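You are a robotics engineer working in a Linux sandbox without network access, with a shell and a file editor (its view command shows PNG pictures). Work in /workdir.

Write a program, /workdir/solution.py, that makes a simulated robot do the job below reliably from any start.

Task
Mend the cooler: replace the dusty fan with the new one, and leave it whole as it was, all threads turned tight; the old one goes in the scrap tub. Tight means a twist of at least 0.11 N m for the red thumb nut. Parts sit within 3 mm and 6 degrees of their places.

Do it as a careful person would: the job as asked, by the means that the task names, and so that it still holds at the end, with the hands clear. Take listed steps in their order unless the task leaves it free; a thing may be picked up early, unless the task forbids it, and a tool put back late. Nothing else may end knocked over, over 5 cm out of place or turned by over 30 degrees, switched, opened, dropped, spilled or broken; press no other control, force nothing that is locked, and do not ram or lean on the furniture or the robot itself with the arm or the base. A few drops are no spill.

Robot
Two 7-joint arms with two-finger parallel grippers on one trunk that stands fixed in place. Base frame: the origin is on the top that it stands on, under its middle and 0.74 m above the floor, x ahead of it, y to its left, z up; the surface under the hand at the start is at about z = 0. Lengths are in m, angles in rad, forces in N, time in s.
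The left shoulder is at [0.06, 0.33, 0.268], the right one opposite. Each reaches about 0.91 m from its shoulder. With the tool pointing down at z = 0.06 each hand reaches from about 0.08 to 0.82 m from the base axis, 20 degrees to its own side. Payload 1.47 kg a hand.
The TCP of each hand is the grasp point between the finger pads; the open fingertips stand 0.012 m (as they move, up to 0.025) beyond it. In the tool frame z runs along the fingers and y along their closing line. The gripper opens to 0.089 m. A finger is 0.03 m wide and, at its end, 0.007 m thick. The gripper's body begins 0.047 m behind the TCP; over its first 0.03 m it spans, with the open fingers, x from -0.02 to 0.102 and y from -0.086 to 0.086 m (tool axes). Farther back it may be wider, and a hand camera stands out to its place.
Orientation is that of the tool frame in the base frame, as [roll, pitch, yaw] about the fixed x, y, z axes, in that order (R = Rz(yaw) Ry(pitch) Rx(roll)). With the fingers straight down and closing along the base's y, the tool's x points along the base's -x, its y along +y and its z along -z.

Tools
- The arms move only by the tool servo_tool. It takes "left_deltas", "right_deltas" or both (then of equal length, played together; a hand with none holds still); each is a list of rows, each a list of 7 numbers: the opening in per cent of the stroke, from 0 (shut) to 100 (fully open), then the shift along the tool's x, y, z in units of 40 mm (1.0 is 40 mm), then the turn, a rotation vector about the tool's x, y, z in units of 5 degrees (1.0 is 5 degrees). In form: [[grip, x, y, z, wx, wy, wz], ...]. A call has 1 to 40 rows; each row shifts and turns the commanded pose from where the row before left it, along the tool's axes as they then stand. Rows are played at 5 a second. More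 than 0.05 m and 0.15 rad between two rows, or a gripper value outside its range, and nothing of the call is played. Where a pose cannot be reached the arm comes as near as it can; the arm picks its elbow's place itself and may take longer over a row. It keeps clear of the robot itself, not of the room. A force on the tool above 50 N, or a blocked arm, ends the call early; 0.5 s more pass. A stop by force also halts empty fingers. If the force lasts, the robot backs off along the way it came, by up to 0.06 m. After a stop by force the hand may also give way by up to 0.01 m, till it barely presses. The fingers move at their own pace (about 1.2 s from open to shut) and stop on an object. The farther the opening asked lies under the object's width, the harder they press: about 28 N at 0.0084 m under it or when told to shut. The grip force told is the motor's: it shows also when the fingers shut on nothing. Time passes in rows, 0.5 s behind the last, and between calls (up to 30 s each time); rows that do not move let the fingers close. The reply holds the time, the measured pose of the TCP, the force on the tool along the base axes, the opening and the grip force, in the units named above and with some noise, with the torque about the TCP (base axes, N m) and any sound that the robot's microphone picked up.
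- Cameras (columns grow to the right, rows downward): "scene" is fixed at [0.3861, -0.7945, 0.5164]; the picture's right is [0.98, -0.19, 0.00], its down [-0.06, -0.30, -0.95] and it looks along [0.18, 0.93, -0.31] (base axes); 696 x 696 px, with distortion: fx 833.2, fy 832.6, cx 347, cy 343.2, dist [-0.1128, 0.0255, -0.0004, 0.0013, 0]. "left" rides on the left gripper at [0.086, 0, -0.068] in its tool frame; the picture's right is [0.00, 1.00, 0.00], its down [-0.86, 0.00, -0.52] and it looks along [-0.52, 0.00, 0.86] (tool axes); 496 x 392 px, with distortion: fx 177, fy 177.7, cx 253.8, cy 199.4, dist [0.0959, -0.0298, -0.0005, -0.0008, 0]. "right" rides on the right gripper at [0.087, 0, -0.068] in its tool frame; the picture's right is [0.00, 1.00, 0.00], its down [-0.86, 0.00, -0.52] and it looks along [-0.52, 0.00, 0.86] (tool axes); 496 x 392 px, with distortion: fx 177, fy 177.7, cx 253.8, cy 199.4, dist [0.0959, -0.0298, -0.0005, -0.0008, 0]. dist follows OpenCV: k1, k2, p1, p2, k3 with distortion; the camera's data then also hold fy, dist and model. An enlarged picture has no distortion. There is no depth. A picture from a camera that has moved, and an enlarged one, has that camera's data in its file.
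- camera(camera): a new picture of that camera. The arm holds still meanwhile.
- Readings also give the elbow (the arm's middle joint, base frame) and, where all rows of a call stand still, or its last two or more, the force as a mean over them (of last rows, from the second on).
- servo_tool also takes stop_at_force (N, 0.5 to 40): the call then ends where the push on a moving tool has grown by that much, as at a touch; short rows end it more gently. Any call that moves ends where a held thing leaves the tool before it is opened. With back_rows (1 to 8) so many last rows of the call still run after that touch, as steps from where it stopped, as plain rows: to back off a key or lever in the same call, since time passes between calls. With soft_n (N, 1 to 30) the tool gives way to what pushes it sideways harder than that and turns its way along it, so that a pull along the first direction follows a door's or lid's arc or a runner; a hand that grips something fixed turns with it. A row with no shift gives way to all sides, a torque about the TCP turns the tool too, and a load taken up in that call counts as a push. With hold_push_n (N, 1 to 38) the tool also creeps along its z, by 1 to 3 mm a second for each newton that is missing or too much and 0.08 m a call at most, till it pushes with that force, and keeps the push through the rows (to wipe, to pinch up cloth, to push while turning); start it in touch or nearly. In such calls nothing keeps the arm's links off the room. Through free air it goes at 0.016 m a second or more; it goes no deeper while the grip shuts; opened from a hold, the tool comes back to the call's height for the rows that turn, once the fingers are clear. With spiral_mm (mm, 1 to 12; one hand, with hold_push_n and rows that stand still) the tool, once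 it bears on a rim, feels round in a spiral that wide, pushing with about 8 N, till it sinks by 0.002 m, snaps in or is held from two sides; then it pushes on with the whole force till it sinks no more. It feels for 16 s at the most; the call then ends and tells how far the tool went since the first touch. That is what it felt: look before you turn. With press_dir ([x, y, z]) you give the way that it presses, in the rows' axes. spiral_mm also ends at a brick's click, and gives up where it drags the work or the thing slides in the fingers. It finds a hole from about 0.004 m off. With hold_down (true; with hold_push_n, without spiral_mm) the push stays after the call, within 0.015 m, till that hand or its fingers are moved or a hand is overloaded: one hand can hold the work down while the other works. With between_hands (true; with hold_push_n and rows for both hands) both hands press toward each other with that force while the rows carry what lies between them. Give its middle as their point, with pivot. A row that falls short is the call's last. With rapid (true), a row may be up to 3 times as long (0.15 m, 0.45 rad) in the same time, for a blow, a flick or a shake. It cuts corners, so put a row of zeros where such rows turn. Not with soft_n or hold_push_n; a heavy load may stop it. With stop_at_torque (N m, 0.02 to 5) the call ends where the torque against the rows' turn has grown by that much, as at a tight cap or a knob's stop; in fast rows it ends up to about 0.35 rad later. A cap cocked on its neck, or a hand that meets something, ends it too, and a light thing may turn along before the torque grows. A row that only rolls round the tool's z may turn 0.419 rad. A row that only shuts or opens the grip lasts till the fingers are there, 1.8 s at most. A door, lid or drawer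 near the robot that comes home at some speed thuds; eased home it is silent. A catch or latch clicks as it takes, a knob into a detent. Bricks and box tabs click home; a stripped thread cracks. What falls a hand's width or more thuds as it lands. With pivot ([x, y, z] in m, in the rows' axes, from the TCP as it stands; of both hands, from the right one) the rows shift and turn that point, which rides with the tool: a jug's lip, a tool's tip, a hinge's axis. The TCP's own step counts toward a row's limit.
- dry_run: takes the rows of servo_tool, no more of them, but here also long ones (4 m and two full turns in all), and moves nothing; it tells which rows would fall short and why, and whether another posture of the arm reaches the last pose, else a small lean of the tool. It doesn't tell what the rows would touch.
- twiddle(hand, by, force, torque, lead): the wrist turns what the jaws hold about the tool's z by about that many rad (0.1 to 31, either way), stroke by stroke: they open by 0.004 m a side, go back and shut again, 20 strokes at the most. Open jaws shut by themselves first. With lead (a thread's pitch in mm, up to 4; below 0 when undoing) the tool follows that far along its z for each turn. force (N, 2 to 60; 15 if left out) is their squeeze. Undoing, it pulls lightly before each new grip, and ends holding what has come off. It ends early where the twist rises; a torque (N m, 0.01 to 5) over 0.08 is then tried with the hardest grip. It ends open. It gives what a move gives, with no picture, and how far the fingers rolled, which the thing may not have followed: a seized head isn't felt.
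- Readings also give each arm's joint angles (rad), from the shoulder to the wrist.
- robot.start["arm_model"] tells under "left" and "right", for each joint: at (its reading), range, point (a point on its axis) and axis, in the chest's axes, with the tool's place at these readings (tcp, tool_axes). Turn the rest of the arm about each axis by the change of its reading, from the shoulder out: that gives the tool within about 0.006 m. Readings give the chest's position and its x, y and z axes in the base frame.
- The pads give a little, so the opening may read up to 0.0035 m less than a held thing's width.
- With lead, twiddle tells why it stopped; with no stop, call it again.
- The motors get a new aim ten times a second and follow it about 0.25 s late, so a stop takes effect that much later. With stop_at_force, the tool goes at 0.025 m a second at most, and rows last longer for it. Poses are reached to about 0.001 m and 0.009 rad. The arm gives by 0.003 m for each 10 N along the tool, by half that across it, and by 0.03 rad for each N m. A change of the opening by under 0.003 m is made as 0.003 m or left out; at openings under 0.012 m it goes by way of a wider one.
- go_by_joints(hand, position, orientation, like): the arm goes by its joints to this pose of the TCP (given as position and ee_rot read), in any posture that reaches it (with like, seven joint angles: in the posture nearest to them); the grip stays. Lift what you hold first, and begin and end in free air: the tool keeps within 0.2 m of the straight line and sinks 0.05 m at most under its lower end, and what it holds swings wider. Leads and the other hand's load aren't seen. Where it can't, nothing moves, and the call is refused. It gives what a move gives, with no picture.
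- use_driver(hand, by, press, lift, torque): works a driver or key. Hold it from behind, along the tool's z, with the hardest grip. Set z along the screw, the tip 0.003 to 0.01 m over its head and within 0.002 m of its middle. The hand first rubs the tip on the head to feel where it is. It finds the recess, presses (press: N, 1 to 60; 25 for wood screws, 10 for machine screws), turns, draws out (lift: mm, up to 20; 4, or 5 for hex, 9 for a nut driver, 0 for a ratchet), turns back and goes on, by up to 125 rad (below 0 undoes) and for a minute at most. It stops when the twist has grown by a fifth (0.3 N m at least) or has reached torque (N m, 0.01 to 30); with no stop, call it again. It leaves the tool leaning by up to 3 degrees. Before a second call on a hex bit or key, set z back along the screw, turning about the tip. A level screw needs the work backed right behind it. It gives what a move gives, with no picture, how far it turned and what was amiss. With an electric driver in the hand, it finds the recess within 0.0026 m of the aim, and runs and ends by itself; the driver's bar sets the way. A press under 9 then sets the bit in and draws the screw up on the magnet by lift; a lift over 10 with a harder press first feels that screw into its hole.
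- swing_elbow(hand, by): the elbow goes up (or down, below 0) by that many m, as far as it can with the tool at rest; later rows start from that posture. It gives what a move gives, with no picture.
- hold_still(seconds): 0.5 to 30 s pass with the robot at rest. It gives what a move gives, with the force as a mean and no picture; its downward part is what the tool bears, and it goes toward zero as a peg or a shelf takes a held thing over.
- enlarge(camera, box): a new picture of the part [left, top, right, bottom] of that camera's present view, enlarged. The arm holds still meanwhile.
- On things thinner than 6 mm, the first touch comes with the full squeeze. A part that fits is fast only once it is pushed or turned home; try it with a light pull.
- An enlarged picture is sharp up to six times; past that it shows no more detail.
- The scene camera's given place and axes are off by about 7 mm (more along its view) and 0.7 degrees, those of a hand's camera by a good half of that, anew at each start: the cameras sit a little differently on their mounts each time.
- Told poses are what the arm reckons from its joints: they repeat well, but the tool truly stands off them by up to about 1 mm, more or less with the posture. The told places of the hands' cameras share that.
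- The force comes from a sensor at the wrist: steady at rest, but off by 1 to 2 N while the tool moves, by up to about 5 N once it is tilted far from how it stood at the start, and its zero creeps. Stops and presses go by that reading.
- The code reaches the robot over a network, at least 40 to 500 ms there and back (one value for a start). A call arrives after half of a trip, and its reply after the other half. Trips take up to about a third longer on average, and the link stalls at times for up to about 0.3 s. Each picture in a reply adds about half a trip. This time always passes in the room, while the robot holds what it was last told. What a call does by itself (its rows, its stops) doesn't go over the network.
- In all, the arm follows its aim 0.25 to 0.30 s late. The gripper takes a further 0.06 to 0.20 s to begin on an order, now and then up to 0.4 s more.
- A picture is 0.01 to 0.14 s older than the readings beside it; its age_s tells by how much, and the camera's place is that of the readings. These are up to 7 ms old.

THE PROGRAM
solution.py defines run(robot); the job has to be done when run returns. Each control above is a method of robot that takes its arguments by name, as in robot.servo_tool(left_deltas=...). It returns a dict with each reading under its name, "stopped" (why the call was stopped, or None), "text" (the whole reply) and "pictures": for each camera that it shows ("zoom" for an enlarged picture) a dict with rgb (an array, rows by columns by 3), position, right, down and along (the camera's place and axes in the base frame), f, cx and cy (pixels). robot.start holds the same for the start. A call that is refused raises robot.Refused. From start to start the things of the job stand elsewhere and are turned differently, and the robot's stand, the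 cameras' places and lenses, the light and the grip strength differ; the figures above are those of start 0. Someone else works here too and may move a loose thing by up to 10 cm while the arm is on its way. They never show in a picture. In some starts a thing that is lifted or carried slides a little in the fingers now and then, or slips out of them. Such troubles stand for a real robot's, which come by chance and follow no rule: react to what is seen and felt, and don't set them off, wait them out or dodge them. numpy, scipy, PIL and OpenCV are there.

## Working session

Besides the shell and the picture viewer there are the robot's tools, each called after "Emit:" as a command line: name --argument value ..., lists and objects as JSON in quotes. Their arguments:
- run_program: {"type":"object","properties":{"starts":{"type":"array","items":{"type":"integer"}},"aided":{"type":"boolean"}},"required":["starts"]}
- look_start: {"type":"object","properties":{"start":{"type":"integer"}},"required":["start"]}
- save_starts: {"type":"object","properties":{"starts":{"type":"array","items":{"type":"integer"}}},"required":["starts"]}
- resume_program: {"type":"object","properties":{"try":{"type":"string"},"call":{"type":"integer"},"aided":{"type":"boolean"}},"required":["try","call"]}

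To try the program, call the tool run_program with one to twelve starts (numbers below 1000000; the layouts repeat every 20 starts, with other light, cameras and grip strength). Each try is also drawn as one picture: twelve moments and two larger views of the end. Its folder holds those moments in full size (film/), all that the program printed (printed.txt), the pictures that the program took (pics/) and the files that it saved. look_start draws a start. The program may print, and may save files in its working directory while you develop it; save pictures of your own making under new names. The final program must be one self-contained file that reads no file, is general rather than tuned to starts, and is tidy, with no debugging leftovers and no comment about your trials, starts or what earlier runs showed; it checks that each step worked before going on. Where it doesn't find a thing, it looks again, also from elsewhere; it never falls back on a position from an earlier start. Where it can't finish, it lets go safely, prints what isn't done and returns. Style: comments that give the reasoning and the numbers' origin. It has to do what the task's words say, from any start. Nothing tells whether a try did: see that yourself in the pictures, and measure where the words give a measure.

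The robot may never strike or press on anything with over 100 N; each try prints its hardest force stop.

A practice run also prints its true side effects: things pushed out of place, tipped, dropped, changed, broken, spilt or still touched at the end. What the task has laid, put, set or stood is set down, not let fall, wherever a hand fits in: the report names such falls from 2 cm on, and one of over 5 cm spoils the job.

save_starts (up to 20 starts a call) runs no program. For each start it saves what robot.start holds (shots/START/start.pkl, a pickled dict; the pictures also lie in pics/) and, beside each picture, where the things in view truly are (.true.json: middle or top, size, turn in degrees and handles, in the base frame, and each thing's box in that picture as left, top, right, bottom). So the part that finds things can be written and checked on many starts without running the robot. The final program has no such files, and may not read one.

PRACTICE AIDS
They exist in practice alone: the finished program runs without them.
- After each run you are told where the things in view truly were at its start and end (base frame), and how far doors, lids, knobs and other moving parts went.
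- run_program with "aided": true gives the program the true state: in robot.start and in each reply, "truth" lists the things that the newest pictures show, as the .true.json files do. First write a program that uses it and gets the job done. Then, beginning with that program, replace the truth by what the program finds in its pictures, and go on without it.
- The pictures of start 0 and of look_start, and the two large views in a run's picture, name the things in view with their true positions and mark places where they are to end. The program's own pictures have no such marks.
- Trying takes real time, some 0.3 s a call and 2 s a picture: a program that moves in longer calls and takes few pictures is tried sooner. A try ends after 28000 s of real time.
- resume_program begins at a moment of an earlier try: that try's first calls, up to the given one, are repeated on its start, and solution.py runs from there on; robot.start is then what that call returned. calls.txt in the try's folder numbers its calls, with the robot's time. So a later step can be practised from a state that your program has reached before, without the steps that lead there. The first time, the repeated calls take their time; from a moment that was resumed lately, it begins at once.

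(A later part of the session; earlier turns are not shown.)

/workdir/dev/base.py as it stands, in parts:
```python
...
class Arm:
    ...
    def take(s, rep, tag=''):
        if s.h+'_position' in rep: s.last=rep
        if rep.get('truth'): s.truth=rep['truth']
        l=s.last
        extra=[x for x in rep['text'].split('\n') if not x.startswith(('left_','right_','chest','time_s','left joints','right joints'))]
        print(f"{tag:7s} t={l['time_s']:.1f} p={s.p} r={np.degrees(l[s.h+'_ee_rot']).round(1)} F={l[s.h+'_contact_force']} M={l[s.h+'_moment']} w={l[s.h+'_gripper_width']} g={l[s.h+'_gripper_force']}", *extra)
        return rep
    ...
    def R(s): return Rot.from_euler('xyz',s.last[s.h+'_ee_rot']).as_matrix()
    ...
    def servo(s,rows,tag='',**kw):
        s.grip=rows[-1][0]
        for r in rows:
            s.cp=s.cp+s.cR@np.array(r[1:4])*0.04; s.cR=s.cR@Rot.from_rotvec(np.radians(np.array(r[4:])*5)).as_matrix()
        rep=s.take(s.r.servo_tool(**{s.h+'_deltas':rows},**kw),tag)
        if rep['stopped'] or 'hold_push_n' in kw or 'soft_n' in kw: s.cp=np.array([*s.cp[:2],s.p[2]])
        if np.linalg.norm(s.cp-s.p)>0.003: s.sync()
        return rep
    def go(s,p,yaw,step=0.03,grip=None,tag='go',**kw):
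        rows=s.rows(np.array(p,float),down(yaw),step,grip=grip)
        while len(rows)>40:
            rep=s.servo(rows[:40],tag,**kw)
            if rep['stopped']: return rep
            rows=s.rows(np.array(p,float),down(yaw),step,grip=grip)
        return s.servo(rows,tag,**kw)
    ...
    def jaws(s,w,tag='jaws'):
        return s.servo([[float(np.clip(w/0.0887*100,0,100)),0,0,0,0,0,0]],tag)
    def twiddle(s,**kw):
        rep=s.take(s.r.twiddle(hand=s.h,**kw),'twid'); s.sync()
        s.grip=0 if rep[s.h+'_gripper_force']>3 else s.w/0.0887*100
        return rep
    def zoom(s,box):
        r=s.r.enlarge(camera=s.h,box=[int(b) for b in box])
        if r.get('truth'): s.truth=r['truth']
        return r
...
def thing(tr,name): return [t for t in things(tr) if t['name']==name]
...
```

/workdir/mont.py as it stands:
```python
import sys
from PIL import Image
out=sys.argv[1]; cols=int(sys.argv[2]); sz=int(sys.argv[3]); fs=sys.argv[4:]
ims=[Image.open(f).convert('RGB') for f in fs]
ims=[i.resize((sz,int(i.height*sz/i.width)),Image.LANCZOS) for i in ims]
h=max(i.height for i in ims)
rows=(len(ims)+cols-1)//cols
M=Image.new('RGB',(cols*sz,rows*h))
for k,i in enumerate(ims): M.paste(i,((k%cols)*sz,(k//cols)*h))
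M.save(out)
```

Emit:
resume_program --try "010_start2" --call 280 --aided true

```text
start 2: the program ran to its end; ended at 841 s after 132 calls; force stops 0; side effects: load nut is still touched; picture: runs/011_start2/film.png
truly, at the start (base frame, m): dummy load middle [0.52, 0.274, 0.053], turned 53.0 degrees; new fan middle [0.44, 0.09, 0.021], turned -172.0 degrees; blue dust filter middle [0.517, 0.276, 0.082], turned 53.0 degrees; white finger guard middle [0.517, 0.276, 0.09], turned 53.0 degrees; red thumb nut middle [0.522, 0.241, 0.1], turned 53.0 degrees; red thumb nut middle [0.513, 0.311, 0.1], turned 53.0 degrees; dusty fan middle [0.517, 0.276, 0.066], turned 53.0 degrees; scrap tub top [0.705, 0.418, 0.012], turned 44.0 degrees; cooler leaflet middle [0.328, 0.517, 0.133], turned 50.0 degrees; cooler project board middle [0.544, 0.289, 0.004], turned 44.0 degrees
truly, at the end (base frame, m): dummy load middle [0.518, 0.272, 0.053], turned 51.0 degrees; new fan middle [0.515, 0.274, 0.066], turned 141.0 degrees; blue dust filter middle [0.515, 0.274, 0.082], turned 51.0 degrees; white finger guard middle [0.515, 0.274, 0.09], turned 51.0 degrees; red thumb nut middle [0.519, 0.239, 0.1], turned -84.0 degrees; red thumb nut middle [0.359, 0.236, 0.014], turned -128.0 degrees; dusty fan middle [0.705, 0.418, 0.025], turned 44.0 degrees; scrap tub top [0.705, 0.418, 0.012], turned 44.0 degrees; cooler project board middle [0.544, 0.289, 0.004], turned 44.0 degrees; scrap tub middle [0.705, 0.418, 0.022], turned 44.0 degrees; cooler leaflet middle [0.328, 0.517, 0.133], turned 50.0 degrees
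-29.6 [0.03, 0.03, 0.05, 0.06] [-1.0, -0.6, 0.6] 0.0187 -71.0 52.0 [0.518, 0.274, 0.053] []
-33.7 [0.06, 0.09, 0.08, -0.01] [-0.4, -0.5, -0.1] 0.0187 -74.0 52.0 [0.518, 0.274, 0.053] []
-37.4 [0.14, 0.05, -0.04, 0.01] [0.5, -0.2, 0.2] 0.0187 -77.0 52.0 [0.518, 0.274, 0.053] []
-41.6 [0.08, 0.13, 0.05, -0.03] [0.4, -0.1, 0.0] 0.0187 -77.0 52.0 [0.518, 0.274, 0.053] []
-45.4 [0.1, 0.11, -0.05, 0.02] [-0.8, -0.2, 0.1] 0.0187 -78.0 52.0 [0.518, 0.274, 0.053] []
-49.5 [0.11, 0.04, -0.02, -0.02] [-0.5, 0.0, 0.6] 0.0187 -78.0 52.0 [0.518, 0.274, 0.053] []
-53.7 [0.09, 0.1, -0.02, 0.03] [-0.5, 0.0, 0.2] 0.0187 -78.0 52.0 [0.518, 0.274, 0.053] []
-57.4 [0.16, 0.04, 0.01, -0.02] [-1.1, 0.2, 0.5] 0.0187 -79.0 52.0 [0.518, 0.274, 0.053] []
-61.4 [0.11, 0.07, 0.06, 0.01] [-1.1, 0.0, 0.0] 0.0187 -79.0 52.0 [0.518, 0.274, 0.053] []
-65.5 [0.07, -0.01, 0.06, 0.08] [-0.1, 0.0, -0.1] 0.0187 -80.0 52.0 [0.518, 0.274, 0.053] []
-69.4 [0.13, -0.04, -0.06, -0.05] [-0.2, -0.1, 0.0] 0.0187 -80.0 52.0 [0.518, 0.274, 0.053] []
-73.4 [-0.1, 0.0, 0.0, -0.01] [-0.5, 0.7, -2.7] 0.0187 -80.0 51.0 [0.518, 0.273, 0.053] []
-77.6 [-0.01, 0.01, 0.02, -0.04] [-1.5, 0.5, 0.1] 0.0187 -80.0 51.0 [0.518, 0.273, 0.053] []
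-81.4 [0.07, 0.1, 0.06, 0.13] [-3.5, 0.3, 0.1] 0.0187 -81.0 52.0 [0.518, 0.272, 0.053] []
-85.5 [0.12, 0.06, 0.03, 0.05] [-1.1, -0.3, 0.1] 0.0187 -81.0 52.0 [0.518, 0.272, 0.053] []
-89.4 [0.1, 0.0, 0.06, 0.02] [-0.2, 0.4, 0.0] 0.0187 -82.0 51.0 [0.518, 0.272, 0.053] []
-93.6 [0.09, 0.11, 0.03, 0.03] [-0.7, 0.2, 0.0] 0.0187 -82.0 51.0 [0.518, 0.272, 0.053] []
-97.5 [0.05, 0.07, 0.01, 0.02] [-0.5, -0.1, 0.0] 0.0187 -82.0 51.0 [0.518, 0.272, 0.053] []
-101.5 [0.09, 0.04, 0.06, 0.06] [-4.0, -1.7, 0.2] 0.0187 -83.0 52.0 [0.518, 0.272, 0.053] []
-105.6 [-0.02, 0.01, 0.0, -0.01] [-1.5, 1.2, 0.3] 0.0184 -83.0 51.0 [0.518, 0.272, 0.053] []
-109.5 [0.07, 0.04, 0.01, 0.02] [-2.6, 0.7, 0.0] 0.0187 -83.0 51.0 [0.518, 0.272, 0.053] []
-113.6 [0.06, 0.07, 0.07, 0.01] [1.4, -0.6, 0.3] 0.0187 -84.0 51.0 [0.518, 0.272, 0.053] []
```

```bash
cd /workdir; head -12 runs/010_start2/calls.txt | tail -3; sed -n 258,268p runs/010_start2/calls.txt; cat > dev/e9.py <<'EOF'
def run(robot):
    L=Arm(robot,'left')
    def state(tag,r):
        tr=robot.camera(camera='scene')['truth']
        n=[t for t in thing(tr,'red thumb nut') if t['centre'][2]>0.05][0]; d=thing(tr,'dummy load')[0]
        print(tag,round(np.degrees(r['left_ee_rot'][2]),1),r['left_moment'],r['left_contact_force'],r['left_gripper_width'],'nut',n['yaw'],'load',d['yaw'],d['centre'],[x[:70] for x in r['text'].split('\n') if not x.startswith(('left','right','chest','time'))])
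    state('start',L.last)
    for tq in (0.08,0.11,0.13,0.15,0.18,0.21,0.25,0.3,0.4):
        robot.servo_tool(left_deltas=[[32,0,0,0,0,0,0]])
        robot.servo_tool(left_deltas=[[0,0,0,0,0,0,0]])
        r=robot.servo_tool(left_deltas=[[0,0,0,0,0,0,0.4]]*15,stop_at_torque=tq)
        state(tq,r)
EOF
cat dev/base.py dev/e9.py > solution.py
```

```text
10 16.2 s enlarge
11 16.4 s enlarge
12 40.0 s twiddle
258 607.0 s camera
259 607.2 s enlarge
260 608.1 s servo_tool
261 668.1 s twiddle
262 668.2 s camera
263 721.9 s twiddle
264 722.0 s camera
265 723.4 s servo_tool
266 724.5 s hold_still
267 725.7 s servo_tool
268 725.9 s camera
```

Emit:
resume_program --try "010_start2" --call 264 --aided true

```text
start 2: the program ran to its end; ended at 766 s after 37 calls; force stops 0; side effects: load nut is still touched; picture: runs/012_start2/film.png
truly, at the start (base frame, m): dummy load middle [0.52, 0.274, 0.053], turned 53.0 degrees; new fan middle [0.44, 0.09, 0.021], turned -172.0 degrees; blue dust filter middle [0.517, 0.276, 0.082], turned 53.0 degrees; white finger guard middle [0.517, 0.276, 0.09], turned 53.0 degrees; red thumb nut middle [0.522, 0.241, 0.1], turned 53.0 degrees; red thumb nut middle [0.513, 0.311, 0.1], turned 53.0 degrees; dusty fan middle [0.517, 0.276, 0.066], turned 53.0 degrees; scrap tub top [0.705, 0.418, 0.012], turned 44.0 degrees; cooler leaflet middle [0.328, 0.517, 0.133], turned 50.0 degrees; cooler project board middle [0.544, 0.289, 0.004], turned 44.0 degrees
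truly, at the end (base frame, m): dummy load middle [0.518, 0.274, 0.053], turned 52.0 degrees; new fan middle [0.516, 0.275, 0.066], turned 142.0 degrees; blue dust filter middle [0.516, 0.276, 0.082], turned 52.0 degrees; white finger guard middle [0.516, 0.276, 0.09], turned 52.0 degrees; red thumb nut middle [0.52, 0.24, 0.1], turned -80.0 degrees; red thumb nut middle [0.359, 0.236, 0.014], turned -128.0 degrees; dusty fan middle [0.705, 0.418, 0.025], turned 44.0 degrees; scrap tub top [0.705, 0.418, 0.012], turned 44.0 degrees; cooler project board middle [0.544, 0.289, 0.004], turned 44.0 degrees; scrap tub middle [0.705, 0.418, 0.022], turned 44.0 degrees; cooler leaflet middle [0.328, 0.517, 0.133], turned 50.0 degrees
start -15.5 [-0.04, -0.02, -0.01] [-0.1, 0.2, -0.2] 0.0284 nut -59.0 load 52.0 [0.518, 0.274, 0.053] ['taken']
0.08 -15.8 [-0.08, -0.04, -0.12] [-0.9, -0.3, 0.5] 0.0187 nut -60.0 load 52.0 [0.518, 0.274, 0.053] ['stopped in row 2 (left hand): the torque grew by the amount asked; the']
0.11 -16.2 [0.01, -0.05, -0.11] [0.2, 0.1, 0.0] 0.0187 nut -60.0 load 52.0 [0.518, 0.274, 0.053] ['stopped in row 2 (left hand): the torque grew by the amount asked; the']
0.13 -16.5 [-0.02, -0.01, -0.07] [-0.4, 0.1, 0.1] 0.0187 nut -60.0 load 52.0 [0.518, 0.274, 0.053] ['stopped in row 2 (left hand): the torque grew by the amount asked; the']
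0.15 -16.8 [-0.12, 0.03, 0.04] [0.5, 0.2, 0.1] 0.0187 nut -61.0 load 52.0 [0.518, 0.274, 0.053] ['stopped in row 2 (left hand): the torque grew by the amount asked; the']
0.18 -17.9 [-0.11, 0.02, -0.09] [-0.4, 1.3, 1.0] 0.0187 nut -62.0 load 52.0 [0.518, 0.274, 0.053] ['stopped in row 3 (left hand): the torque grew by the amount asked; the']
0.21 -19.5 [0.07, 0.02, -0.06] [0.2, 0.0, 0.3] 0.0187 nut -63.0 load 52.0 [0.518, 0.274, 0.053] ['stopped in row 3 (left hand): the torque grew by the amount asked; the']
0.25 -28.8 [-0.02, 0.0, -0.15] [-1.6, -0.4, 1.5] 0.0187 nut -71.0 load 52.0 [0.518, 0.274, 0.053] ['stopped in row 6 (left hand): the torque grew by the amount asked; the']
0.3 -58.3 [-0.01, -0.15, 0.15] [0.2, -0.3, 0.2] 0.0187 nut -77.0 load 52.0 [0.518, 0.274, 0.053] []
0.4 -88.0 [0.05, 0.13, 0.17] [-1.0, 0.1, 1.3] 0.0187 nut -79.0 load 52.0 [0.518, 0.274, 0.053] []
```

```bash
cd /workdir; cat > dev/e9.py <<'EOF'
def run(robot):
    L=Arm(robot,'left')
    def state(tag,r,ms):
        tr=robot.camera(camera='scene')['truth']
        n=[t for t in thing(tr,'red thumb nut') if t['centre'][2]>0.05][0]; d=thing(tr,'dummy load')[0]
        print(tag,round(np.degrees(r['left_ee_rot'][2]),1),ms,r['left_contact_force'],r['left_gripper_force'],'nut',n['yaw'],'load',d['yaw'],[x[:70] for x in r['text'].split('\n') if not x.startswith(('left','right','chest','time'))])
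    L.twiddle(by=8.0,lead=0.7,force=15)
    robot.servo_tool(left_deltas=[[32,0,0,0,0,0,-4.5]]*int((np.radians(100)-L.yaw)%(2*np.pi)/np.radians(22.5)))
    r=robot.servo_tool(left_deltas=[[17,0,0,0,0,0,0]])
    state('start',r,0)
    for k in range(34):
        r=robot.servo_tool(left_deltas=[[17,0,0,0,0,0,0.5 if k>5 else 1]]*2); ms=[r['left_moment'][2]]
        for j in range(2):
            r=robot.servo_tool(left_deltas=[[17,0,0,0,0,0,0]]); ms.append(r['left_moment'][2])
        state(k,r,ms)
EOF
cat dev/base.py dev/e9.py > solution.py
```

```text
(no output)
```

Emit:
resume_program --try "010_start2" --call 262 --aided true

```text
start 2: the program ran to its end; ended at 810 s after 140 calls; force stops 0; side effects: load nut is still touched; picture: runs/013_start2/film.png
truly, at the start (base frame, m): dummy load middle [0.52, 0.274, 0.053], turned 53.0 degrees; new fan middle [0.44, 0.09, 0.021], turned -172.0 degrees; blue dust filter middle [0.517, 0.276, 0.082], turned 53.0 degrees; white finger guard middle [0.517, 0.276, 0.09], turned 53.0 degrees; red thumb nut middle [0.522, 0.241, 0.1], turned 53.0 degrees; red thumb nut middle [0.513, 0.311, 0.1], turned 53.0 degrees; dusty fan middle [0.517, 0.276, 0.066], turned 53.0 degrees; scrap tub top [0.705, 0.418, 0.012], turned 44.0 degrees; cooler leaflet middle [0.328, 0.517, 0.133], turned 50.0 degrees; cooler project board middle [0.544, 0.289, 0.004], turned 44.0 degrees
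truly, at the end (base frame, m): dummy load middle [0.518, 0.274, 0.053], turned 52.0 degrees; new fan middle [0.516, 0.275, 0.066], turned 142.0 degrees; blue dust filter middle [0.516, 0.276, 0.082], turned 52.0 degrees; white finger guard middle [0.516, 0.276, 0.09], turned 52.0 degrees; red thumb nut middle [0.52, 0.24, 0.1], turned -63.0 degrees; red thumb nut middle [0.359, 0.236, 0.014], turned -128.0 degrees; dusty fan middle [0.705, 0.418, 0.025], turned 44.0 degrees; scrap tub top [0.705, 0.418, 0.012], turned 44.0 degrees; cooler project board middle [0.544, 0.289, 0.004], turned 44.0 degrees; scrap tub middle [0.705, 0.418, 0.022], turned 44.0 degrees; cooler leaflet middle [0.328, 0.517, 0.133], turned 50.0 degrees
0, 0.1] 18.3 nut 49.0 load 52.0 []
0 80.8 [0.0, -0.03, -0.03] [0.1, 0.3, 0.1] 17.9 nut 39.0 load 52.0 []
1 70.9 [-0.02, -0.01, -0.01] [0.1, -0.1, 0.0] 17.4 nut 29.0 load 52.0 []
2 60.8 [0.01, -0.02, -0.02] [1.5, -0.4, 0.0] 17.0 nut 19.0 load 52.0 []
3 51.0 [0.0, 0.0, 0.01] [0.3, 0.0, -0.1] 17.7 nut 9.0 load 52.0 []
4 40.9 [0.0, 0.02, -0.01] [-0.6, 0.5, 0.4] 17.5 nut -1.0 load 52.0 []
5 31.0 [-0.02, 0.02, -0.01] [0.1, -0.5, -0.1] 17.3 nut -11.0 load 52.0 []
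6 25.8 [0.01, -0.01, -0.01] [0.1, -0.3, 0.0] 17.5 nut -17.0 load 52.0 []
7 20.8 [-0.01, -0.02, -0.04] [0.2, -0.1, 0.3] 18.0 nut -22.0 load 52.0 []
8 15.8 [0.01, -0.01, -0.01] [-0.1, 0.1, 0.3] 17.9 nut -27.0 load 52.0 []
9 11.0 [0.04, 0.01, 0.0] [-0.3, 0.1, 0.2] 17.8 nut -31.0 load 52.0 []
10 6.0 [0.05, -0.02, 0.03] [-0.6, 0.3, 0.7] 17.5 nut -36.0 load 52.0 []
11 0.7 [0.08, 0.02, -0.04] [-0.2, -0.2, 0.0] 17.8 nut -41.0 load 52.0 []
12 -4.1 [0.1, 0.07, -0.05] [-0.4, -0.3, 0.1] 17.6 nut -46.0 load 52.0 []
13 -9.0 [0.1, 0.04, 0.03] [0.1, 0.1, 0.1] 17.9 nut -50.0 load 52.0 []
14 -14.1 [0.15, 0.05, 0.02] [-0.6, 0.2, 0.7] 17.8 nut -55.0 load 52.0 []
15 -19.0 [0.1, 0.05, -0.04] [-0.5, -0.4, 0.5] 17.2 nut -58.0 load 52.0 []
16 -24.1 [0.07, 0.09, 0.0] [0.0, 0.0, 0.1] 17.8 nut -59.0 load 52.0 []
17 -29.2 [0.11, 0.03, -0.01] [0.2, 0.3, 0.1] 18.0 nut -59.0 load 52.0 []
18 -34.2 [0.09, -0.04, -0.01] [0.6, 0.3, 0.1] 18.2 nut -59.0 load 52.0 []
19 -39.0 [0.09, 0.03, 0.06] [0.2, -2.4, 0.0] 18.8 nut -60.0 load 52.0 []
20 -44.3 [0.14, 0.02, 0.0] [0.1, -2.8, 0.0] 18.2 nut -60.0 load 52.0 []
21 -49.2 [0.12, 0.02, 0.01] [-1.0, 0.6, 1.0] 18.3 nut -60.0 load 52.0 []
22 -54.1 [0.05, 0.0, -0.03] [0.0, -0.1, 0.2] 17.6 nut -60.0 load 52.0 []
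23 -59.1 [0.1, 0.02, 0.02] [0.2, -0.2, 0.0] 17.7 nut -61.0 load 52.0 []
24 -64.0 [0.1, 0.03, 0.03] [-0.6, 0.1, 0.5] 17.4 nut -61.0 load 52.0 []
25 -69.1 [0.06, 0.03, 0.06] [0.2, 1.1, 0.0] 17.4 nut -61.0 load 52.0 []
26 -74.1 [0.08, 0.04, 0.01] [0.3, 0.4, 0.1] 17.7 nut -62.0 load 52.0 []
27 -79.4 [0.12, 0.02, 0.03] [0.6, 0.5, 0.3] 18.1 nut -62.0 load 52.0 []
28 -84.3 [0.09, 0.02, -0.01] [-0.6, -1.0, -0.1] 18.4 nut -62.0 load 52.0 []
29 -89.3 [0.04, 0.01, 0.01] [0.7, -0.1, 0.0] 16.6 nut -63.0 load 52.0 []
30 -94.3 [0.08, 0.04, 0.03] [-0.2, 0.5, 0.1] 16.2 nut -63.0 load 52.0 []
31 -99.0 [0.09, 0.02, -0.02] [0.5, 0.1, 0.1] 15.7 nut -63.0 load 52.0 []
32 -104.0 [-0.01, -0.02, -0.03] [-1.4, -1.6, 0.7] 15.7 nut -63.0 load 52.0 []
33 -109.1 [0.08, 0.04, 0.0] [0.2, 0.0, 2.3] 16.6 nut -63.0 load 52.0 []
```

```bash
cd /workdir; python3 mont.py view/a.png 5 380 $(for i in $(seq 0 19); do echo shots/$i/pics/000_scene.png; done); cat runs/003_start2/pics/01[037]_zoom.json; python3 -c "
from PIL import Image
for i in ('010','013','017'): print(Image.open(f'/workdir/runs/003_start2/pics/{i}_zoom.png').size)
import pickle
for s in range(20):
    p=pickle.load(open(f'/workdir/shots/{s}/start.pkl','rb'))['pictures']['left']; print(p['f'],p['cx'],p['cy'],p['dist'],p['rgb'].shape,p['model'])
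"
```

```text
{"position": [0.5859, 0.2244, 0.2283], "right": [-0.6018, -0.7987, -0.0016], "down": [-0.6852, 0.5152, 0.5148], "along": [-0.4104, 0.3109, -0.8573], "f": 537.5, "cx": 244.2, "cy": 148.2, "age_s": 0.028}{"position": [0.5305, 0.2658, 0.2077], "right": [-0.6026, -0.7981, 0.0019], "down": [-0.6803, 0.5149, 0.5216], "along": [-0.4173, 0.3131, -0.8532], "f": 426.4, "cx": 245.0, "cy": 362.4, "age_s": 0.041}{"position": [0.4535, 0.08, 0.1376], "right": [-0.6011, -0.7992, 0.0025], "down": [-0.6837, 0.5158, 0.5163], "along": [-0.4139, 0.3087, -0.8564], "f": 426.4, "cx": 245.0, "cy": 362.4, "age_s": 0.031}(496, 388)
(496, 388)
(496, 388)
177.0 253.8 199.4 [ 0.0959 -0.0298 -0.0005 -0.0008  0.    ] (392, 496, 3) radial
177.0 253.8 199.4 [ 0.0959 -0.0298 -0.0005 -0.0008  0.    ] (392, 496, 3) radial
177.0 253.8 199.4 [ 0.0959 -0.0298 -0.0005 -0.0008  0.    ] (392, 496, 3) radial
177.0 253.8 199.4 [ 0.0959 -0.0298 -0.0005 -0.0008  0.    ] (392, 496, 3) radial
177.0 253.8 199.4 [ 0.0959 -0.0298 -0.0005 -0.0008  0.    ] (392, 496, 3) radial
177.0 253.8 199.4 [ 0.0959 -0.0298 -0.0005 -0.0008  0.    ] (392, 496, 3) radial
177.0 253.8 199.4 [ 0.0959 -0.0298 -0.0005 -0.0008  0.    ] (392, 496, 3) radial
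177.0 253.8 199.4 [ 0.0959 -0.0298 -0.0005 -0.0008  0.    ] (392, 496, 3) radial
177.0 253.8 199.4 [ 0.0959 -0.0298 -0.0005 -0.0008  0.    ] (392, 496, 3) radial
177.0 253.8 199.4 [ 0.0959 -0.0298 -0.0005 -0.0008  0.    ] (392, 496, 3) radial
177.0 253.8 199.4 [ 0.0959 -0.0298 -0.0005 -0.0008  0.    ] (392, 496, 3) radial
177.0 253.8 199.4 [ 0.0959 -0.0298 -0.0005 -0.0008  0.    ] (392, 496, 3) radial
177.0 253.8 199.4 [ 0.0959 -0.0298 -0.0005 -0.0008  0.    ] (392, 496, 3) radial
177.0 253.8 199.4 [ 0.0959 -0.0298 -0.0005 -0.0008  0.    ] (392, 496, 3) radial
177.0 253.8 199.4 [ 0.0959 -0.0298 -0.0005 -0.0008  0.    ] (392, 496, 3) radial
177.0 253.8 199.4 [ 0.0959 -0.0298 -0.0005 -0.0008  0.    ] (392, 496, 3) radial
177.0 253.8 199.4 [ 0.0959 -0.0298 -0.0005 -0.0008  0.    ] (392, 496, 3) radial
177.0 253.8 199.4 [ 0.0959 -0.0298 -0.0005 -0.0008  0.    ] (392, 496, 3) radial
177.0 253.8 199.4 [ 0.0959 -0.0298 -0.0005 -0.0008  0.    ] (392, 496, 3) radial
177.0 253.8 199.4 [ 0.0959 -0.0298 -0.0005 -0.0008  0.    ] (392, 496, 3) radial
```

View /workdir/view/a.png

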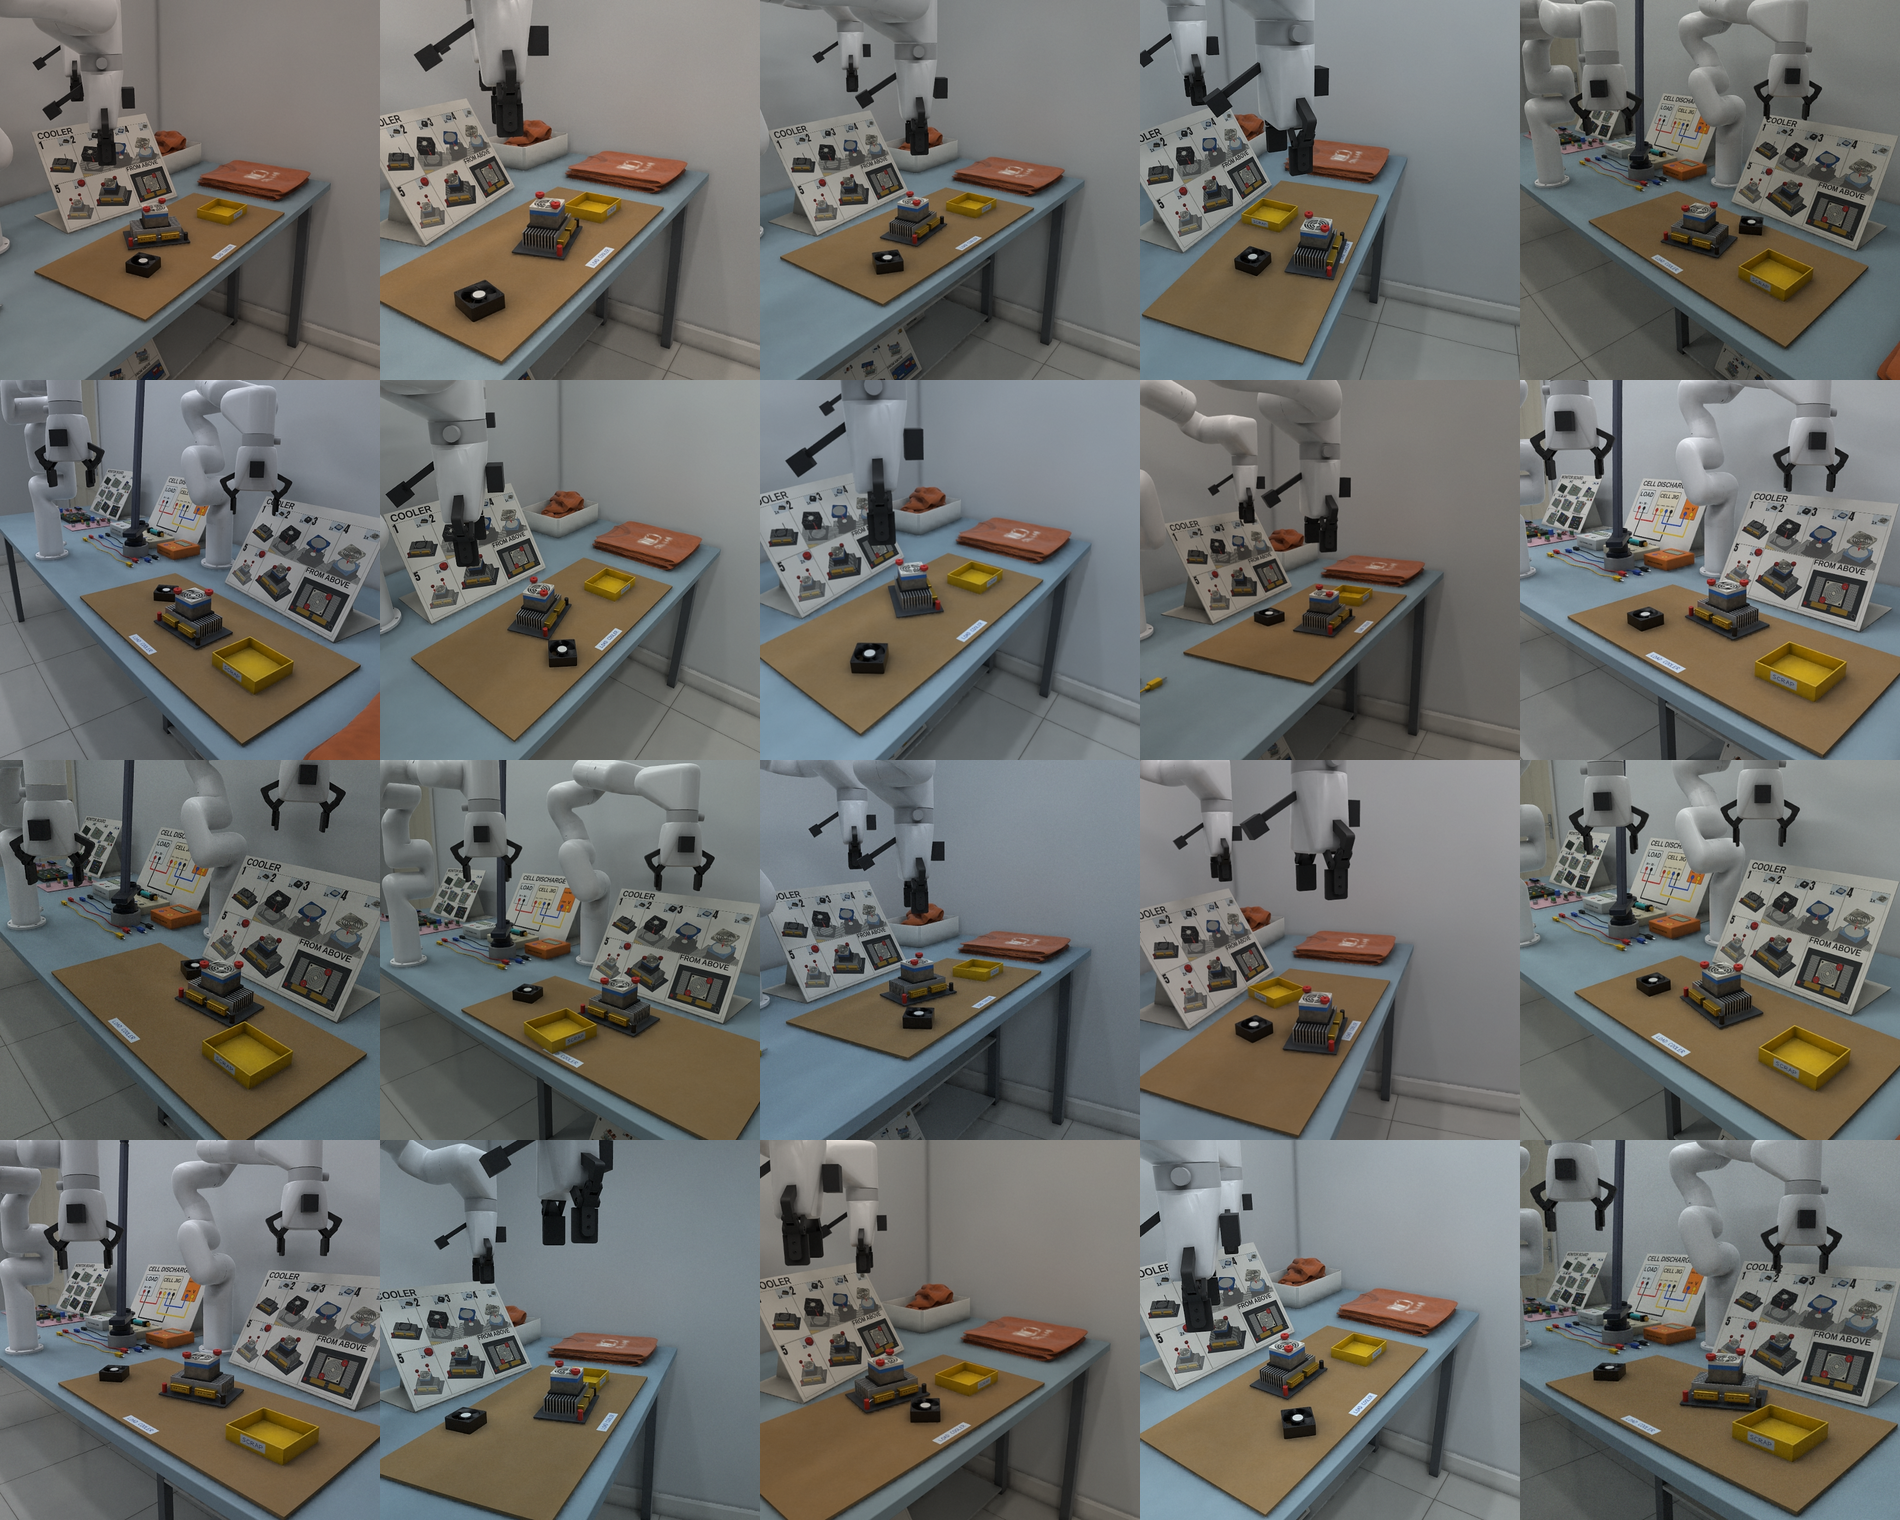

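```bash
cd /workdir; cat >> dev/base.py <<'EOF'
def zoom_at(L,centre,half):
    c=L.r.start['pictures'][L.h] if not hasattr(L,'cam') else L.cam
    if not hasattr(L,'mount'):
        s=L.r.start; R0=Rot.from_euler('xyz',s[L.h+'_ee_rot']).as_matrix()
        L.mount=(R0.T@(c['position']-np.array(s[L.h+'_position'])), R0.T@np.array([c['right'],c['down'],c['along']]).T)
    o=L.p+L.R@L.mount[0]; A=L.R@L.mount[1]
    a=np.linspace(0,2*np.pi,16); P=np.array(centre)+half*np.c_[np.cos(a),np.sin(a),0*a]
    uv=cv2.projectPoints((P-o)@A,np.zeros(3),np.zeros(3),np.array([[c['f'],0,c['cx']],[0,c['fy'],c['cy']],[0,0,1]]),np.array(c['dist']))[0][:,0]
    lo=np.clip(uv.min(0),0,[495,391]); hi=np.clip(uv.max(0),0,[495,391])
    return L.zoom([*lo,*hi])
EOF
cat > dev/e10.py <<'EOF'
def run(robot):
    L=Arm(robot,'left'); Rr=Arm(robot,'right'); D={'start':robot.start}
    tr=robot.start['truth']
    g=thing(tr,'white finger guard')[0]; c=np.array(g['centre'][:2]); y=np.radians(g['yaw']-90)
    b=thing(tr,'cooler project board')[0]; B=np.array(b['centre'][:2]); by=np.radians(b['yaw']-90)
    X=lambda a: np.array([np.cos(a),np.sin(a)])
    Rr.go([0.35,-0.30,0.32],np.pi)
    L.take(Rr.last)
    L.go([*L.p[:2],0.33],L.yaw)
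    L.go([*B,0.33],np.radians(90))
    L.go([*B,0.30],by)
    def keep(k,r): D[k]=dict(pic=list(r['pictures'].values())[0],p=L.p,R=L.R,truth=r.get('truth'))
    keep('survey',robot.camera(camera='left'))
    keep('sl',L.zoom([20,20,280,230])); keep('sr',L.zoom([225,20,485,230]))
    def view(k,xy,z,yaw,centre,half):
        L.go([*xy,z],yaw); L.servo([[100,0,0,0,0,0,0]]); keep(k,zoom_at(L,centre,half))
    G=[*c,0.097]
    view('g0',c-0.07*X(y),0.25,y,G,0.065)
    view('g1',c-0.07*X(y),0.15,y,G,0.055)
    view('g2',c,0.15,y,G,0.055)
    view('g3',c,0.15,y+np.pi/2,G,0.055)
    view('g4',c,0.15,y-np.pi/2*0.999,G,0.055)
    f=np.array(thing(tr,'new fan')[0]['centre'][:2])
    L.go([*c,0.17],y)
    view('f0',f-0.07*X(y),0.17,y,[*f,0.033],0.08)
    t=np.array(thing(tr,'scrap tub')[0]['top'][:2])
    view('t0',t-0.07*X(y),0.2,y,[*t,0.03],0.12)
    L.jaws(0)
    pickle.dump(D,open('data.pkl','wb'))
EOF
cat dev/base.py dev/e10.py > solution.py
```

```text
(no output)
```

Emit:
run_program --starts '[0,3,4,7,8,10,11,12,13,15,17,19]' --aided true

```text
start 0: the program ran to its end; ended at 47 s after 30 calls; force stops 0; side effects: none; picture: runs/014_start0/film.png
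truly, at the start (base frame, m): dummy load middle [0.502, 0.3, 0.053], turned 4.0 degrees; new fan middle [0.455, 0.136, 0.021], turned -37.0 degrees; blue dust filter middle [0.502, 0.303, 0.082], turned 4.0 degrees; white finger guard middle [0.502, 0.303, 0.09], turned 4.0 degrees; red thumb nut middle [0.479, 0.276, 0.1], turned 4.0 degrees; red thumb nut middle [0.525, 0.33, 0.1], turned 4.0 degrees; dusty fan middle [0.502, 0.303, 0.066], turned 4.0 degrees; scrap tub top [0.715, 0.422, 0.012], turned 45.0 degrees; cooler leaflet middle [0.387, 0.584, 0.133], turned 35.0 degrees; yellow banana plug middle [0.14, 0.02, 0.007], turned 45.0 degrees; cooler project board middle [0.556, 0.291, 0.004], turned 45.0 degrees; red banana plug middle [0.091, 0.027, 0.007], turned 45.0 degrees
truly, at the end (base frame, m): dummy load middle [0.502, 0.3, 0.053], turned 4.0 degrees; new fan middle [0.455, 0.136, 0.021], turned -37.0 degrees; blue dust filter middle [0.502, 0.303, 0.082], turned 4.0 degrees; white finger guard middle [0.502, 0.303, 0.09], turned 4.0 degrees; red thumb nut middle [0.479, 0.276, 0.1], turned 4.0 degrees; red thumb nut middle [0.525, 0.33, 0.1], turned 4.0 degrees; dusty fan middle [0.502, 0.303, 0.066], turned 4.0 degrees; scrap tub top [0.715, 0.422, 0.012], turned 45.0 degrees; scrap tub middle [0.715, 0.422, 0.022], turned 45.0 degrees; cooler project board middle [0.556, 0.291, 0.004], turned 45.0 degrees; cooler leaflet middle [0.387, 0.584, 0.133], turned 35.0 degrees; folded orange t-shirt middle [0.909, 0.73, 0.029], turned 46.0 degrees; folded orange t-shirt middle [0.893, 0.739, 0.009], turned 44.0 degrees
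go      t=3.1 p=[ 0.3499 -0.3005  0.32  ] r=[-180.    -0.1  179.9] F=[0.1, 0.4, 0.0] M=[-0.06, 0.03, 0.0] w=0.0887 g=0.0
        t=3.1 p=[0.3226 0.446  0.3719] r=[ 180.     0.  -179.8] F=[0.0, -0.3, -0.1] M=[0.04, 0.01, 0.0] w=0.0887 g=0.0
go      t=4.2 p=[0.3224 0.4458 0.3299] r=[ 180.    -0.1 -179.9] F=[0.3, -0.1, -0.2] M=[0.01, 0.06, 0.0] w=0.0887 g=0.2
go      t=7.6 p=[0.5556 0.2903 0.3306] r=[-179.9    0.    90. ] F=[0.1, 0.2, -0.1] M=[-0.03, 0.0, 0.0] w=0.0887 g=0.1
go      t=12.1 p=[0.5557 0.2909 0.2998] r=[179.9  -0.1 -45.3] F=[0.2, 0.4, 0.3] M=[-0.07, 0.04, 0.0] w=0.0887 g=0.1
go      t=15.0 p=[0.4966 0.3728 0.2493] r=[-179.9    0.   -86.2] F=[0.1, -0.2, 0.4] M=[0.02, 0.02, -0.01] w=0.0887 g=0.1
        t=16.0 p=[0.4965 0.373  0.2491] r=[-180.     0.   -86.1] F=[0.2, 0.4, 0.3] M=[-0.07, 0.04, 0.0] w=0.0887 g=0.0
go      t=18.0 p=[0.4964 0.3727 0.1493] r=[179.9   0.  -86.2] F=[0.4, -0.1, -0.2] M=[0.01, 0.06, 0.01] w=0.0887 g=0.1
        t=18.9 p=[0.4966 0.373  0.1498] r=[180.    0.  -86.1] F=[0.4, 0.1, 0.4] M=[-0.02, 0.06, 0.0] w=0.0887 g=0.0
go      t=20.6 p=[0.5017 0.3026 0.1499] r=[180.    0.  -86.1] F=[0.5, 0.0, -0.2] M=[-0.01, 0.08, 0.0] w=0.0887 g=0.1
        t=21.5 p=[0.5015 0.303  0.1499] r=[180.    0.  -86.1] F=[0.7, -0.1, -0.4] M=[0.01, 0.12, 0.0] w=0.0887 g=0.1
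go      t=25.2 p=[0.5015 0.3034 0.1495] r=[180.   -0.1   4.1] F=[0.3, 0.0, -0.1] M=[-0.01, 0.05, 0.0] w=0.0887 g=0.1
        t=26.2 p=[0.5015 0.3031 0.1495] r=[-180.    -0.1    3.9] F=[0.2, -0.1, 0.1] M=[0.02, 0.03, 0.0] w=0.0887 g=0.0
go      t=32.2 p=[0.5017 0.3034 0.1496] r=[-179.9   -0.1 -176.3] F=[0.0, -0.1, 0.7] M=[0.01, 0.0, 0.01] w=0.0887 g=0.1
        t=33.2 p=[0.5016 0.3033 0.1496] r=[-179.9   -0.1 -176.2] F=[0.0, -0.2, 0.7] M=[0.03, -0.01, 0.0] w=0.0887 g=0.1
go      t=36.8 p=[0.5019 0.3027 0.1693] r=[-179.8    0.   -86.3] F=[0.0, -0.3, 0.5] M=[0.04, 0.01, -0.01] w=0.0887 g=0.0
go      t=38.4 p=[0.4489 0.2063 0.1694] r=[-179.7    0.1  -86.4] F=[0.2, -0.1, 0.3] M=[0.02, 0.03, 0.0] w=0.0887 g=0.0
        t=39.3 p=[0.4492 0.2064 0.1694] r=[-179.8    0.   -86.4] F=[0.1, 0.3, 0.5] M=[-0.04, 0.02, 0.0] w=0.0887 g=0.0
go      t=43.0 p=[0.711  0.4915 0.1991] r=[179.9  -0.1 -86.4] F=[0.8, -0.2, 0.8] M=[0.03, 0.1, -0.01] w=0.0887 g=0.1
        t=44.0 p=[0.7107 0.4917 0.1991] r=[180.    0.  -86.3] F=[0.9, 0.0, 0.2] M=[0.0, 0.14, 0.0] w=0.0887 g=0.0
jaws    t=46.5 p=[0.7107 0.4917 0.1989] r=[180.    0.  -86.3] F=[1.1, -0.3, 0.2] M=[0.05, 0.17, -0.01] w=0.0 g=20.2

start 3: the program ran to its end; ended at 42 s after 30 calls; force stops 0; side effects: none; picture: runs/014_start3/film.png
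truly, at the start (base frame, m): dummy load middle [0.593, 0.208, 0.053], turned 51.0 degrees; new fan middle [0.447, 0.235, 0.021], turned -141.0 degrees; blue dust filter middle [0.591, 0.21, 0.082], turned 51.0 degrees; white finger guard middle [0.591, 0.21, 0.09], turned 51.0 degrees; red thumb nut middle [0.595, 0.174, 0.1], turned 51.0 degrees; red thumb nut middle [0.587, 0.245, 0.1], turned 51.0 degrees; dusty fan middle [0.591, 0.21, 0.066], turned 51.0 degrees; scrap tub top [0.547, 0.418, 0.012], turned -50.0 degrees; cooler leaflet middle [0.4, 0.567, 0.133], turned 42.0 degrees; scrap tub middle [0.547, 0.418, 0.022], turned -50.0 degrees; cooler project board middle [0.552, 0.297, 0.004], turned 47.0 degrees
truly, at the end (base frame, m): dummy load middle [0.593, 0.208, 0.053], turned 51.0 degrees; new fan middle [0.447, 0.235, 0.021], turned -141.0 degrees; blue dust filter middle [0.591, 0.21, 0.082], turned 51.0 degrees; white finger guard middle [0.591, 0.21, 0.09], turned 51.0 degrees; red thumb nut middle [0.595, 0.174, 0.1], turned 51.0 degrees; red thumb nut middle [0.587, 0.245, 0.1], turned 51.0 degrees; dusty fan middle [0.591, 0.21, 0.066], turned 51.0 degrees; scrap tub top [0.547, 0.418, 0.012], turned -50.0 degrees; cooler leaflet middle [0.4, 0.567, 0.133], turned 42.0 degrees; scrap tub middle [0.547, 0.418, 0.022], turned -50.0 degrees; cooler project board middle [0.552, 0.297, 0.004], turned 47.0 degrees
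go      t=3.0 p=[ 0.3489 -0.3     0.3187] r=[179.8   0.2 179.8] F=[0.3, 0.0, 0.1] M=[0.0, 0.06, 0.01] w=0.0888 g=0.0
        t=3.0 p=[0.3875 0.3904 0.3645] r=[-180.    0. -180.] F=[0.0, 0.1, 0.0] M=[-0.01, -0.01, 0.0] w=0.0888 g=0.0
go      t=4.0 p=[0.387  0.3901 0.33  ] r=[-180.    0. -180.] F=[0.4, -0.3, -0.2] M=[0.04, 0.05, 0.0] w=0.0888 g=0.0
go      t=7.3 p=[0.5521 0.2967 0.3305] r=[179.8   0.1  89.9] F=[0.0, 0.1, -0.2] M=[-0.03, 0.0, -0.01] w=0.0888 g=0.2
go      t=11.5 p=[0.5522 0.2969 0.299 ] r=[-179.9    0.1  -43. ] F=[0.3, 0.2, 0.0] M=[-0.03, 0.04, 0.01] w=0.0888 g=0.1
go      t=13.3 p=[0.5366 0.2541 0.2494] r=[-179.9   -0.2  -39.2] F=[0.0, -0.1, 0.0] M=[0.01, -0.01, 0.0] w=0.0888 g=0.0
        t=14.1 p=[0.5363 0.254  0.2491] r=[180.   -0.1 -39.2] F=[-0.2, 0.4, -0.2] M=[-0.06, -0.04, 0.0] w=0.0888 g=0.0
go      t=15.7 p=[0.5373 0.2538 0.1495] r=[180.    0.  -39.2] F=[-0.4, 0.3, -0.1] M=[-0.05, -0.06, -0.01] w=0.0888 g=0.2
        t=16.5 p=[0.5372 0.2542 0.1497] r=[180.   -0.1 -39.2] F=[-0.3, 0.3, -0.1] M=[-0.05, -0.05, -0.01] w=0.0888 g=0.0
go      t=17.9 p=[0.5913 0.2105 0.1487] r=[180.    0.  -39.1] F=[-0.1, 0.2, -0.6] M=[-0.01, -0.04, 0.0] w=0.0888 g=0.1
        t=18.8 p=[0.5908 0.2102 0.1489] r=[180.   -0.1 -39.2] F=[-0.3, 0.1, -0.7] M=[-0.02, -0.05, 0.0] w=0.0888 g=0.0
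go      t=22.2 p=[0.5907 0.2102 0.1495] r=[-180.    -0.1   51.1] F=[0.0, 0.2, -0.6] M=[-0.03, 0.0, -0.01] w=0.0888 g=0.1
        t=23.0 p=[0.5908 0.2102 0.1495] r=[-180.    -0.1   51. ] F=[0.0, 0.2, -0.5] M=[-0.02, 0.0, 0.0] w=0.0888 g=0.1
go      t=28.8 p=[0.591  0.2103 0.1491] r=[-179.8    0.  -129.2] F=[0.2, -0.1, -0.4] M=[0.01, 0.03, 0.0] w=0.0888 g=0.0
        t=29.7 p=[0.5911 0.2102 0.1492] r=[-179.8    0.  -129.1] F=[0.0, -0.1, -0.5] M=[0.01, 0.0, 0.0] w=0.0888 g=0.0
go      t=33.1 p=[0.5909 0.2109 0.1687] r=[179.9   0.1 -39. ] F=[0.0, 0.3, 0.0] M=[-0.03, -0.01, 0.0] w=0.0888 g=0.0
go      t=35.3 p=[0.3928 0.2793 0.1691] r=[180.   -0.1 -39.2] F=[-0.1, 0.0, -0.5] M=[0.0, 0.0, -0.01] w=0.0888 g=0.0
        t=36.1 p=[0.3929 0.2792 0.1688] r=[179.9   0.  -39.2] F=[0.1, 0.1, -0.5] M=[-0.02, 0.01, 0.0] w=0.0888 g=0.0
go      t=38.7 p=[0.4928 0.4626 0.1979] r=[179.8   0.  -39.1] F=[-0.1, -0.5, -0.2] M=[0.08, -0.02, 0.0] w=0.0888 g=0.0
        t=39.6 p=[0.4926 0.462  0.198 ] r=[179.9   0.1 -39.2] F=[-0.2, 0.1, -0.3] M=[-0.01, -0.03, 0.0] w=0.0888 g=0.1
jaws    t=41.8 p=[0.4926 0.4622 0.1989] r=[179.9   0.1 -39.2] F=[-0.1, -0.3, -0.2] M=[0.05, -0.02, -0.01] w=0.0 g=20.5

start 4: the program ran to its end; ended at 40 s after 30 calls; force stops 0; side effects: none; picture: runs/014_start4/film.png
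truly, at the start (base frame, m): dummy load middle [0.509, 0.239, 0.053], turned 62.0 degrees; new fan middle [0.446, 0.375, 0.021], turned 79.0 degrees; blue dust filter middle [0.506, 0.241, 0.082], turned 62.0 degrees; white finger guard middle [0.506, 0.241, 0.09], turned 62.0 degrees; red thumb nut middle [0.517, 0.207, 0.1], turned 62.0 degrees; red thumb nut middle [0.496, 0.274, 0.1], turned 62.0 degrees; dusty fan middle [0.506, 0.241, 0.066], turned 62.0 degrees; scrap tub top [0.669, 0.403, 0.012], turned 45.0 degrees; cooler leaflet middle [0.332, 0.546, 0.133], turned 43.0 degrees; cooler project board middle [0.511, 0.271, 0.004], turned 45.0 degrees; scrap tub middle [0.669, 0.403, 0.022], turned 45.0 degrees; yellow banana plug middle [0.14, 0.02, 0.007], turned 45.0 degrees
truly, at the end (base frame, m): dummy load middle [0.509, 0.239, 0.053], turned 62.0 degrees; new fan middle [0.446, 0.375, 0.021], turned 79.0 degrees; blue dust filter middle [0.506, 0.241, 0.082], turned 62.0 degrees; white finger guard middle [0.506, 0.241, 0.09], turned 62.0 degrees; red thumb nut middle [0.517, 0.207, 0.1], turned 62.0 degrees; red thumb nut middle [0.496, 0.274, 0.1], turned 62.0 degrees; dusty fan middle [0.506, 0.241, 0.066], turned 62.0 degrees; scrap tub top [0.669, 0.403, 0.012], turned 45.0 degrees; scrap tub middle [0.669, 0.403, 0.022], turned 45.0 degrees; cooler project board middle [0.511, 0.271, 0.004], turned 45.0 degrees; cooler leaflet middle [0.332, 0.546, 0.133], turned 43.0 degrees
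go      t=3.1 p=[ 0.3502 -0.2997  0.3199] r=[ 180.    0. -180.] F=[0.3, 0.0, 0.3] M=[-0.01, 0.04, 0.0] w=0.0888 g=0.1
        t=3.1 p=[0.3716 0.4607 0.3007] r=[-180.    0. -180.] F=[0.0, 0.0, 0.0] M=[0.0, 0.0, 0.0] w=0.0888 g=0.1
go      t=3.9 p=[0.3713 0.4603 0.3298] r=[-180.     0.1 -180. ] F=[0.2, -0.1, 0.0] M=[0.01, 0.02, 0.0] w=0.0888 g=0.1
go      t=7.1 p=[0.511  0.2701 0.33  ] r=[180.   -0.2  90. ] F=[0.0, 0.0, -0.1] M=[0.0, -0.02, 0.0] w=0.0888 g=0.1
go      t=11.5 p=[0.5107 0.271  0.2998] r=[179.9   0.1 -45.3] F=[0.0, 0.0, 0.1] M=[0.0, -0.01, 0.0] w=0.0888 g=0.0
go      t=12.9 p=[0.4434 0.2744 0.2487] r=[180.   0. -28.] F=[-0.5, 0.2, -0.2] M=[-0.02, -0.08, -0.01] w=0.0888 g=0.0
        t=13.7 p=[0.4438 0.2743 0.2492] r=[180.    0.1 -28.1] F=[-0.2, -0.2, 0.2] M=[0.03, -0.04, -0.01] w=0.0888 g=0.1
go      t=15.1 p=[0.4435 0.2736 0.1489] r=[180.    0.2 -28.2] F=[-0.2, -0.7, 0.4] M=[0.1, -0.03, 0.0] w=0.0888 g=0.2
        t=15.9 p=[0.4435 0.2737 0.1493] r=[180.    0.1 -28.1] F=[-0.2, -0.2, 0.0] M=[0.04, -0.03, -0.01] w=0.0888 g=0.1
go      t=17.2 p=[0.5061 0.2408 0.1487] r=[180.    0.2 -28.2] F=[-0.3, -0.2, 0.3] M=[0.03, -0.06, 0.0] w=0.0888 g=0.2
        t=17.9 p=[0.5057 0.2411 0.1488] r=[180.    0.1 -28.1] F=[-0.4, 0.0, 0.1] M=[0.0, -0.07, 0.0] w=0.0888 g=0.0
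go      t=21.2 p=[0.5056 0.2408 0.1492] r=[-180.     0.1   61.6] F=[-0.3, -0.4, -0.1] M=[0.06, -0.05, 0.0] w=0.0888 g=0.0
        t=22.0 p=[0.5056 0.2408 0.1491] r=[180.    0.1  61.7] F=[-0.2, -0.2, 0.1] M=[0.03, -0.03, 0.0] w=0.0888 g=0.1
go      t=27.6 p=[0.5055 0.2407 0.1495] r=[ 180.     0.  -118.2] F=[-0.4, -0.5, 0.1] M=[0.06, -0.06, 0.01] w=0.0888 g=0.0
        t=28.4 p=[0.5056 0.2407 0.1496] r=[-180.     0.  -118.1] F=[-0.5, -0.2, 0.1] M=[0.03, -0.07, 0.0] w=0.0888 g=0.0
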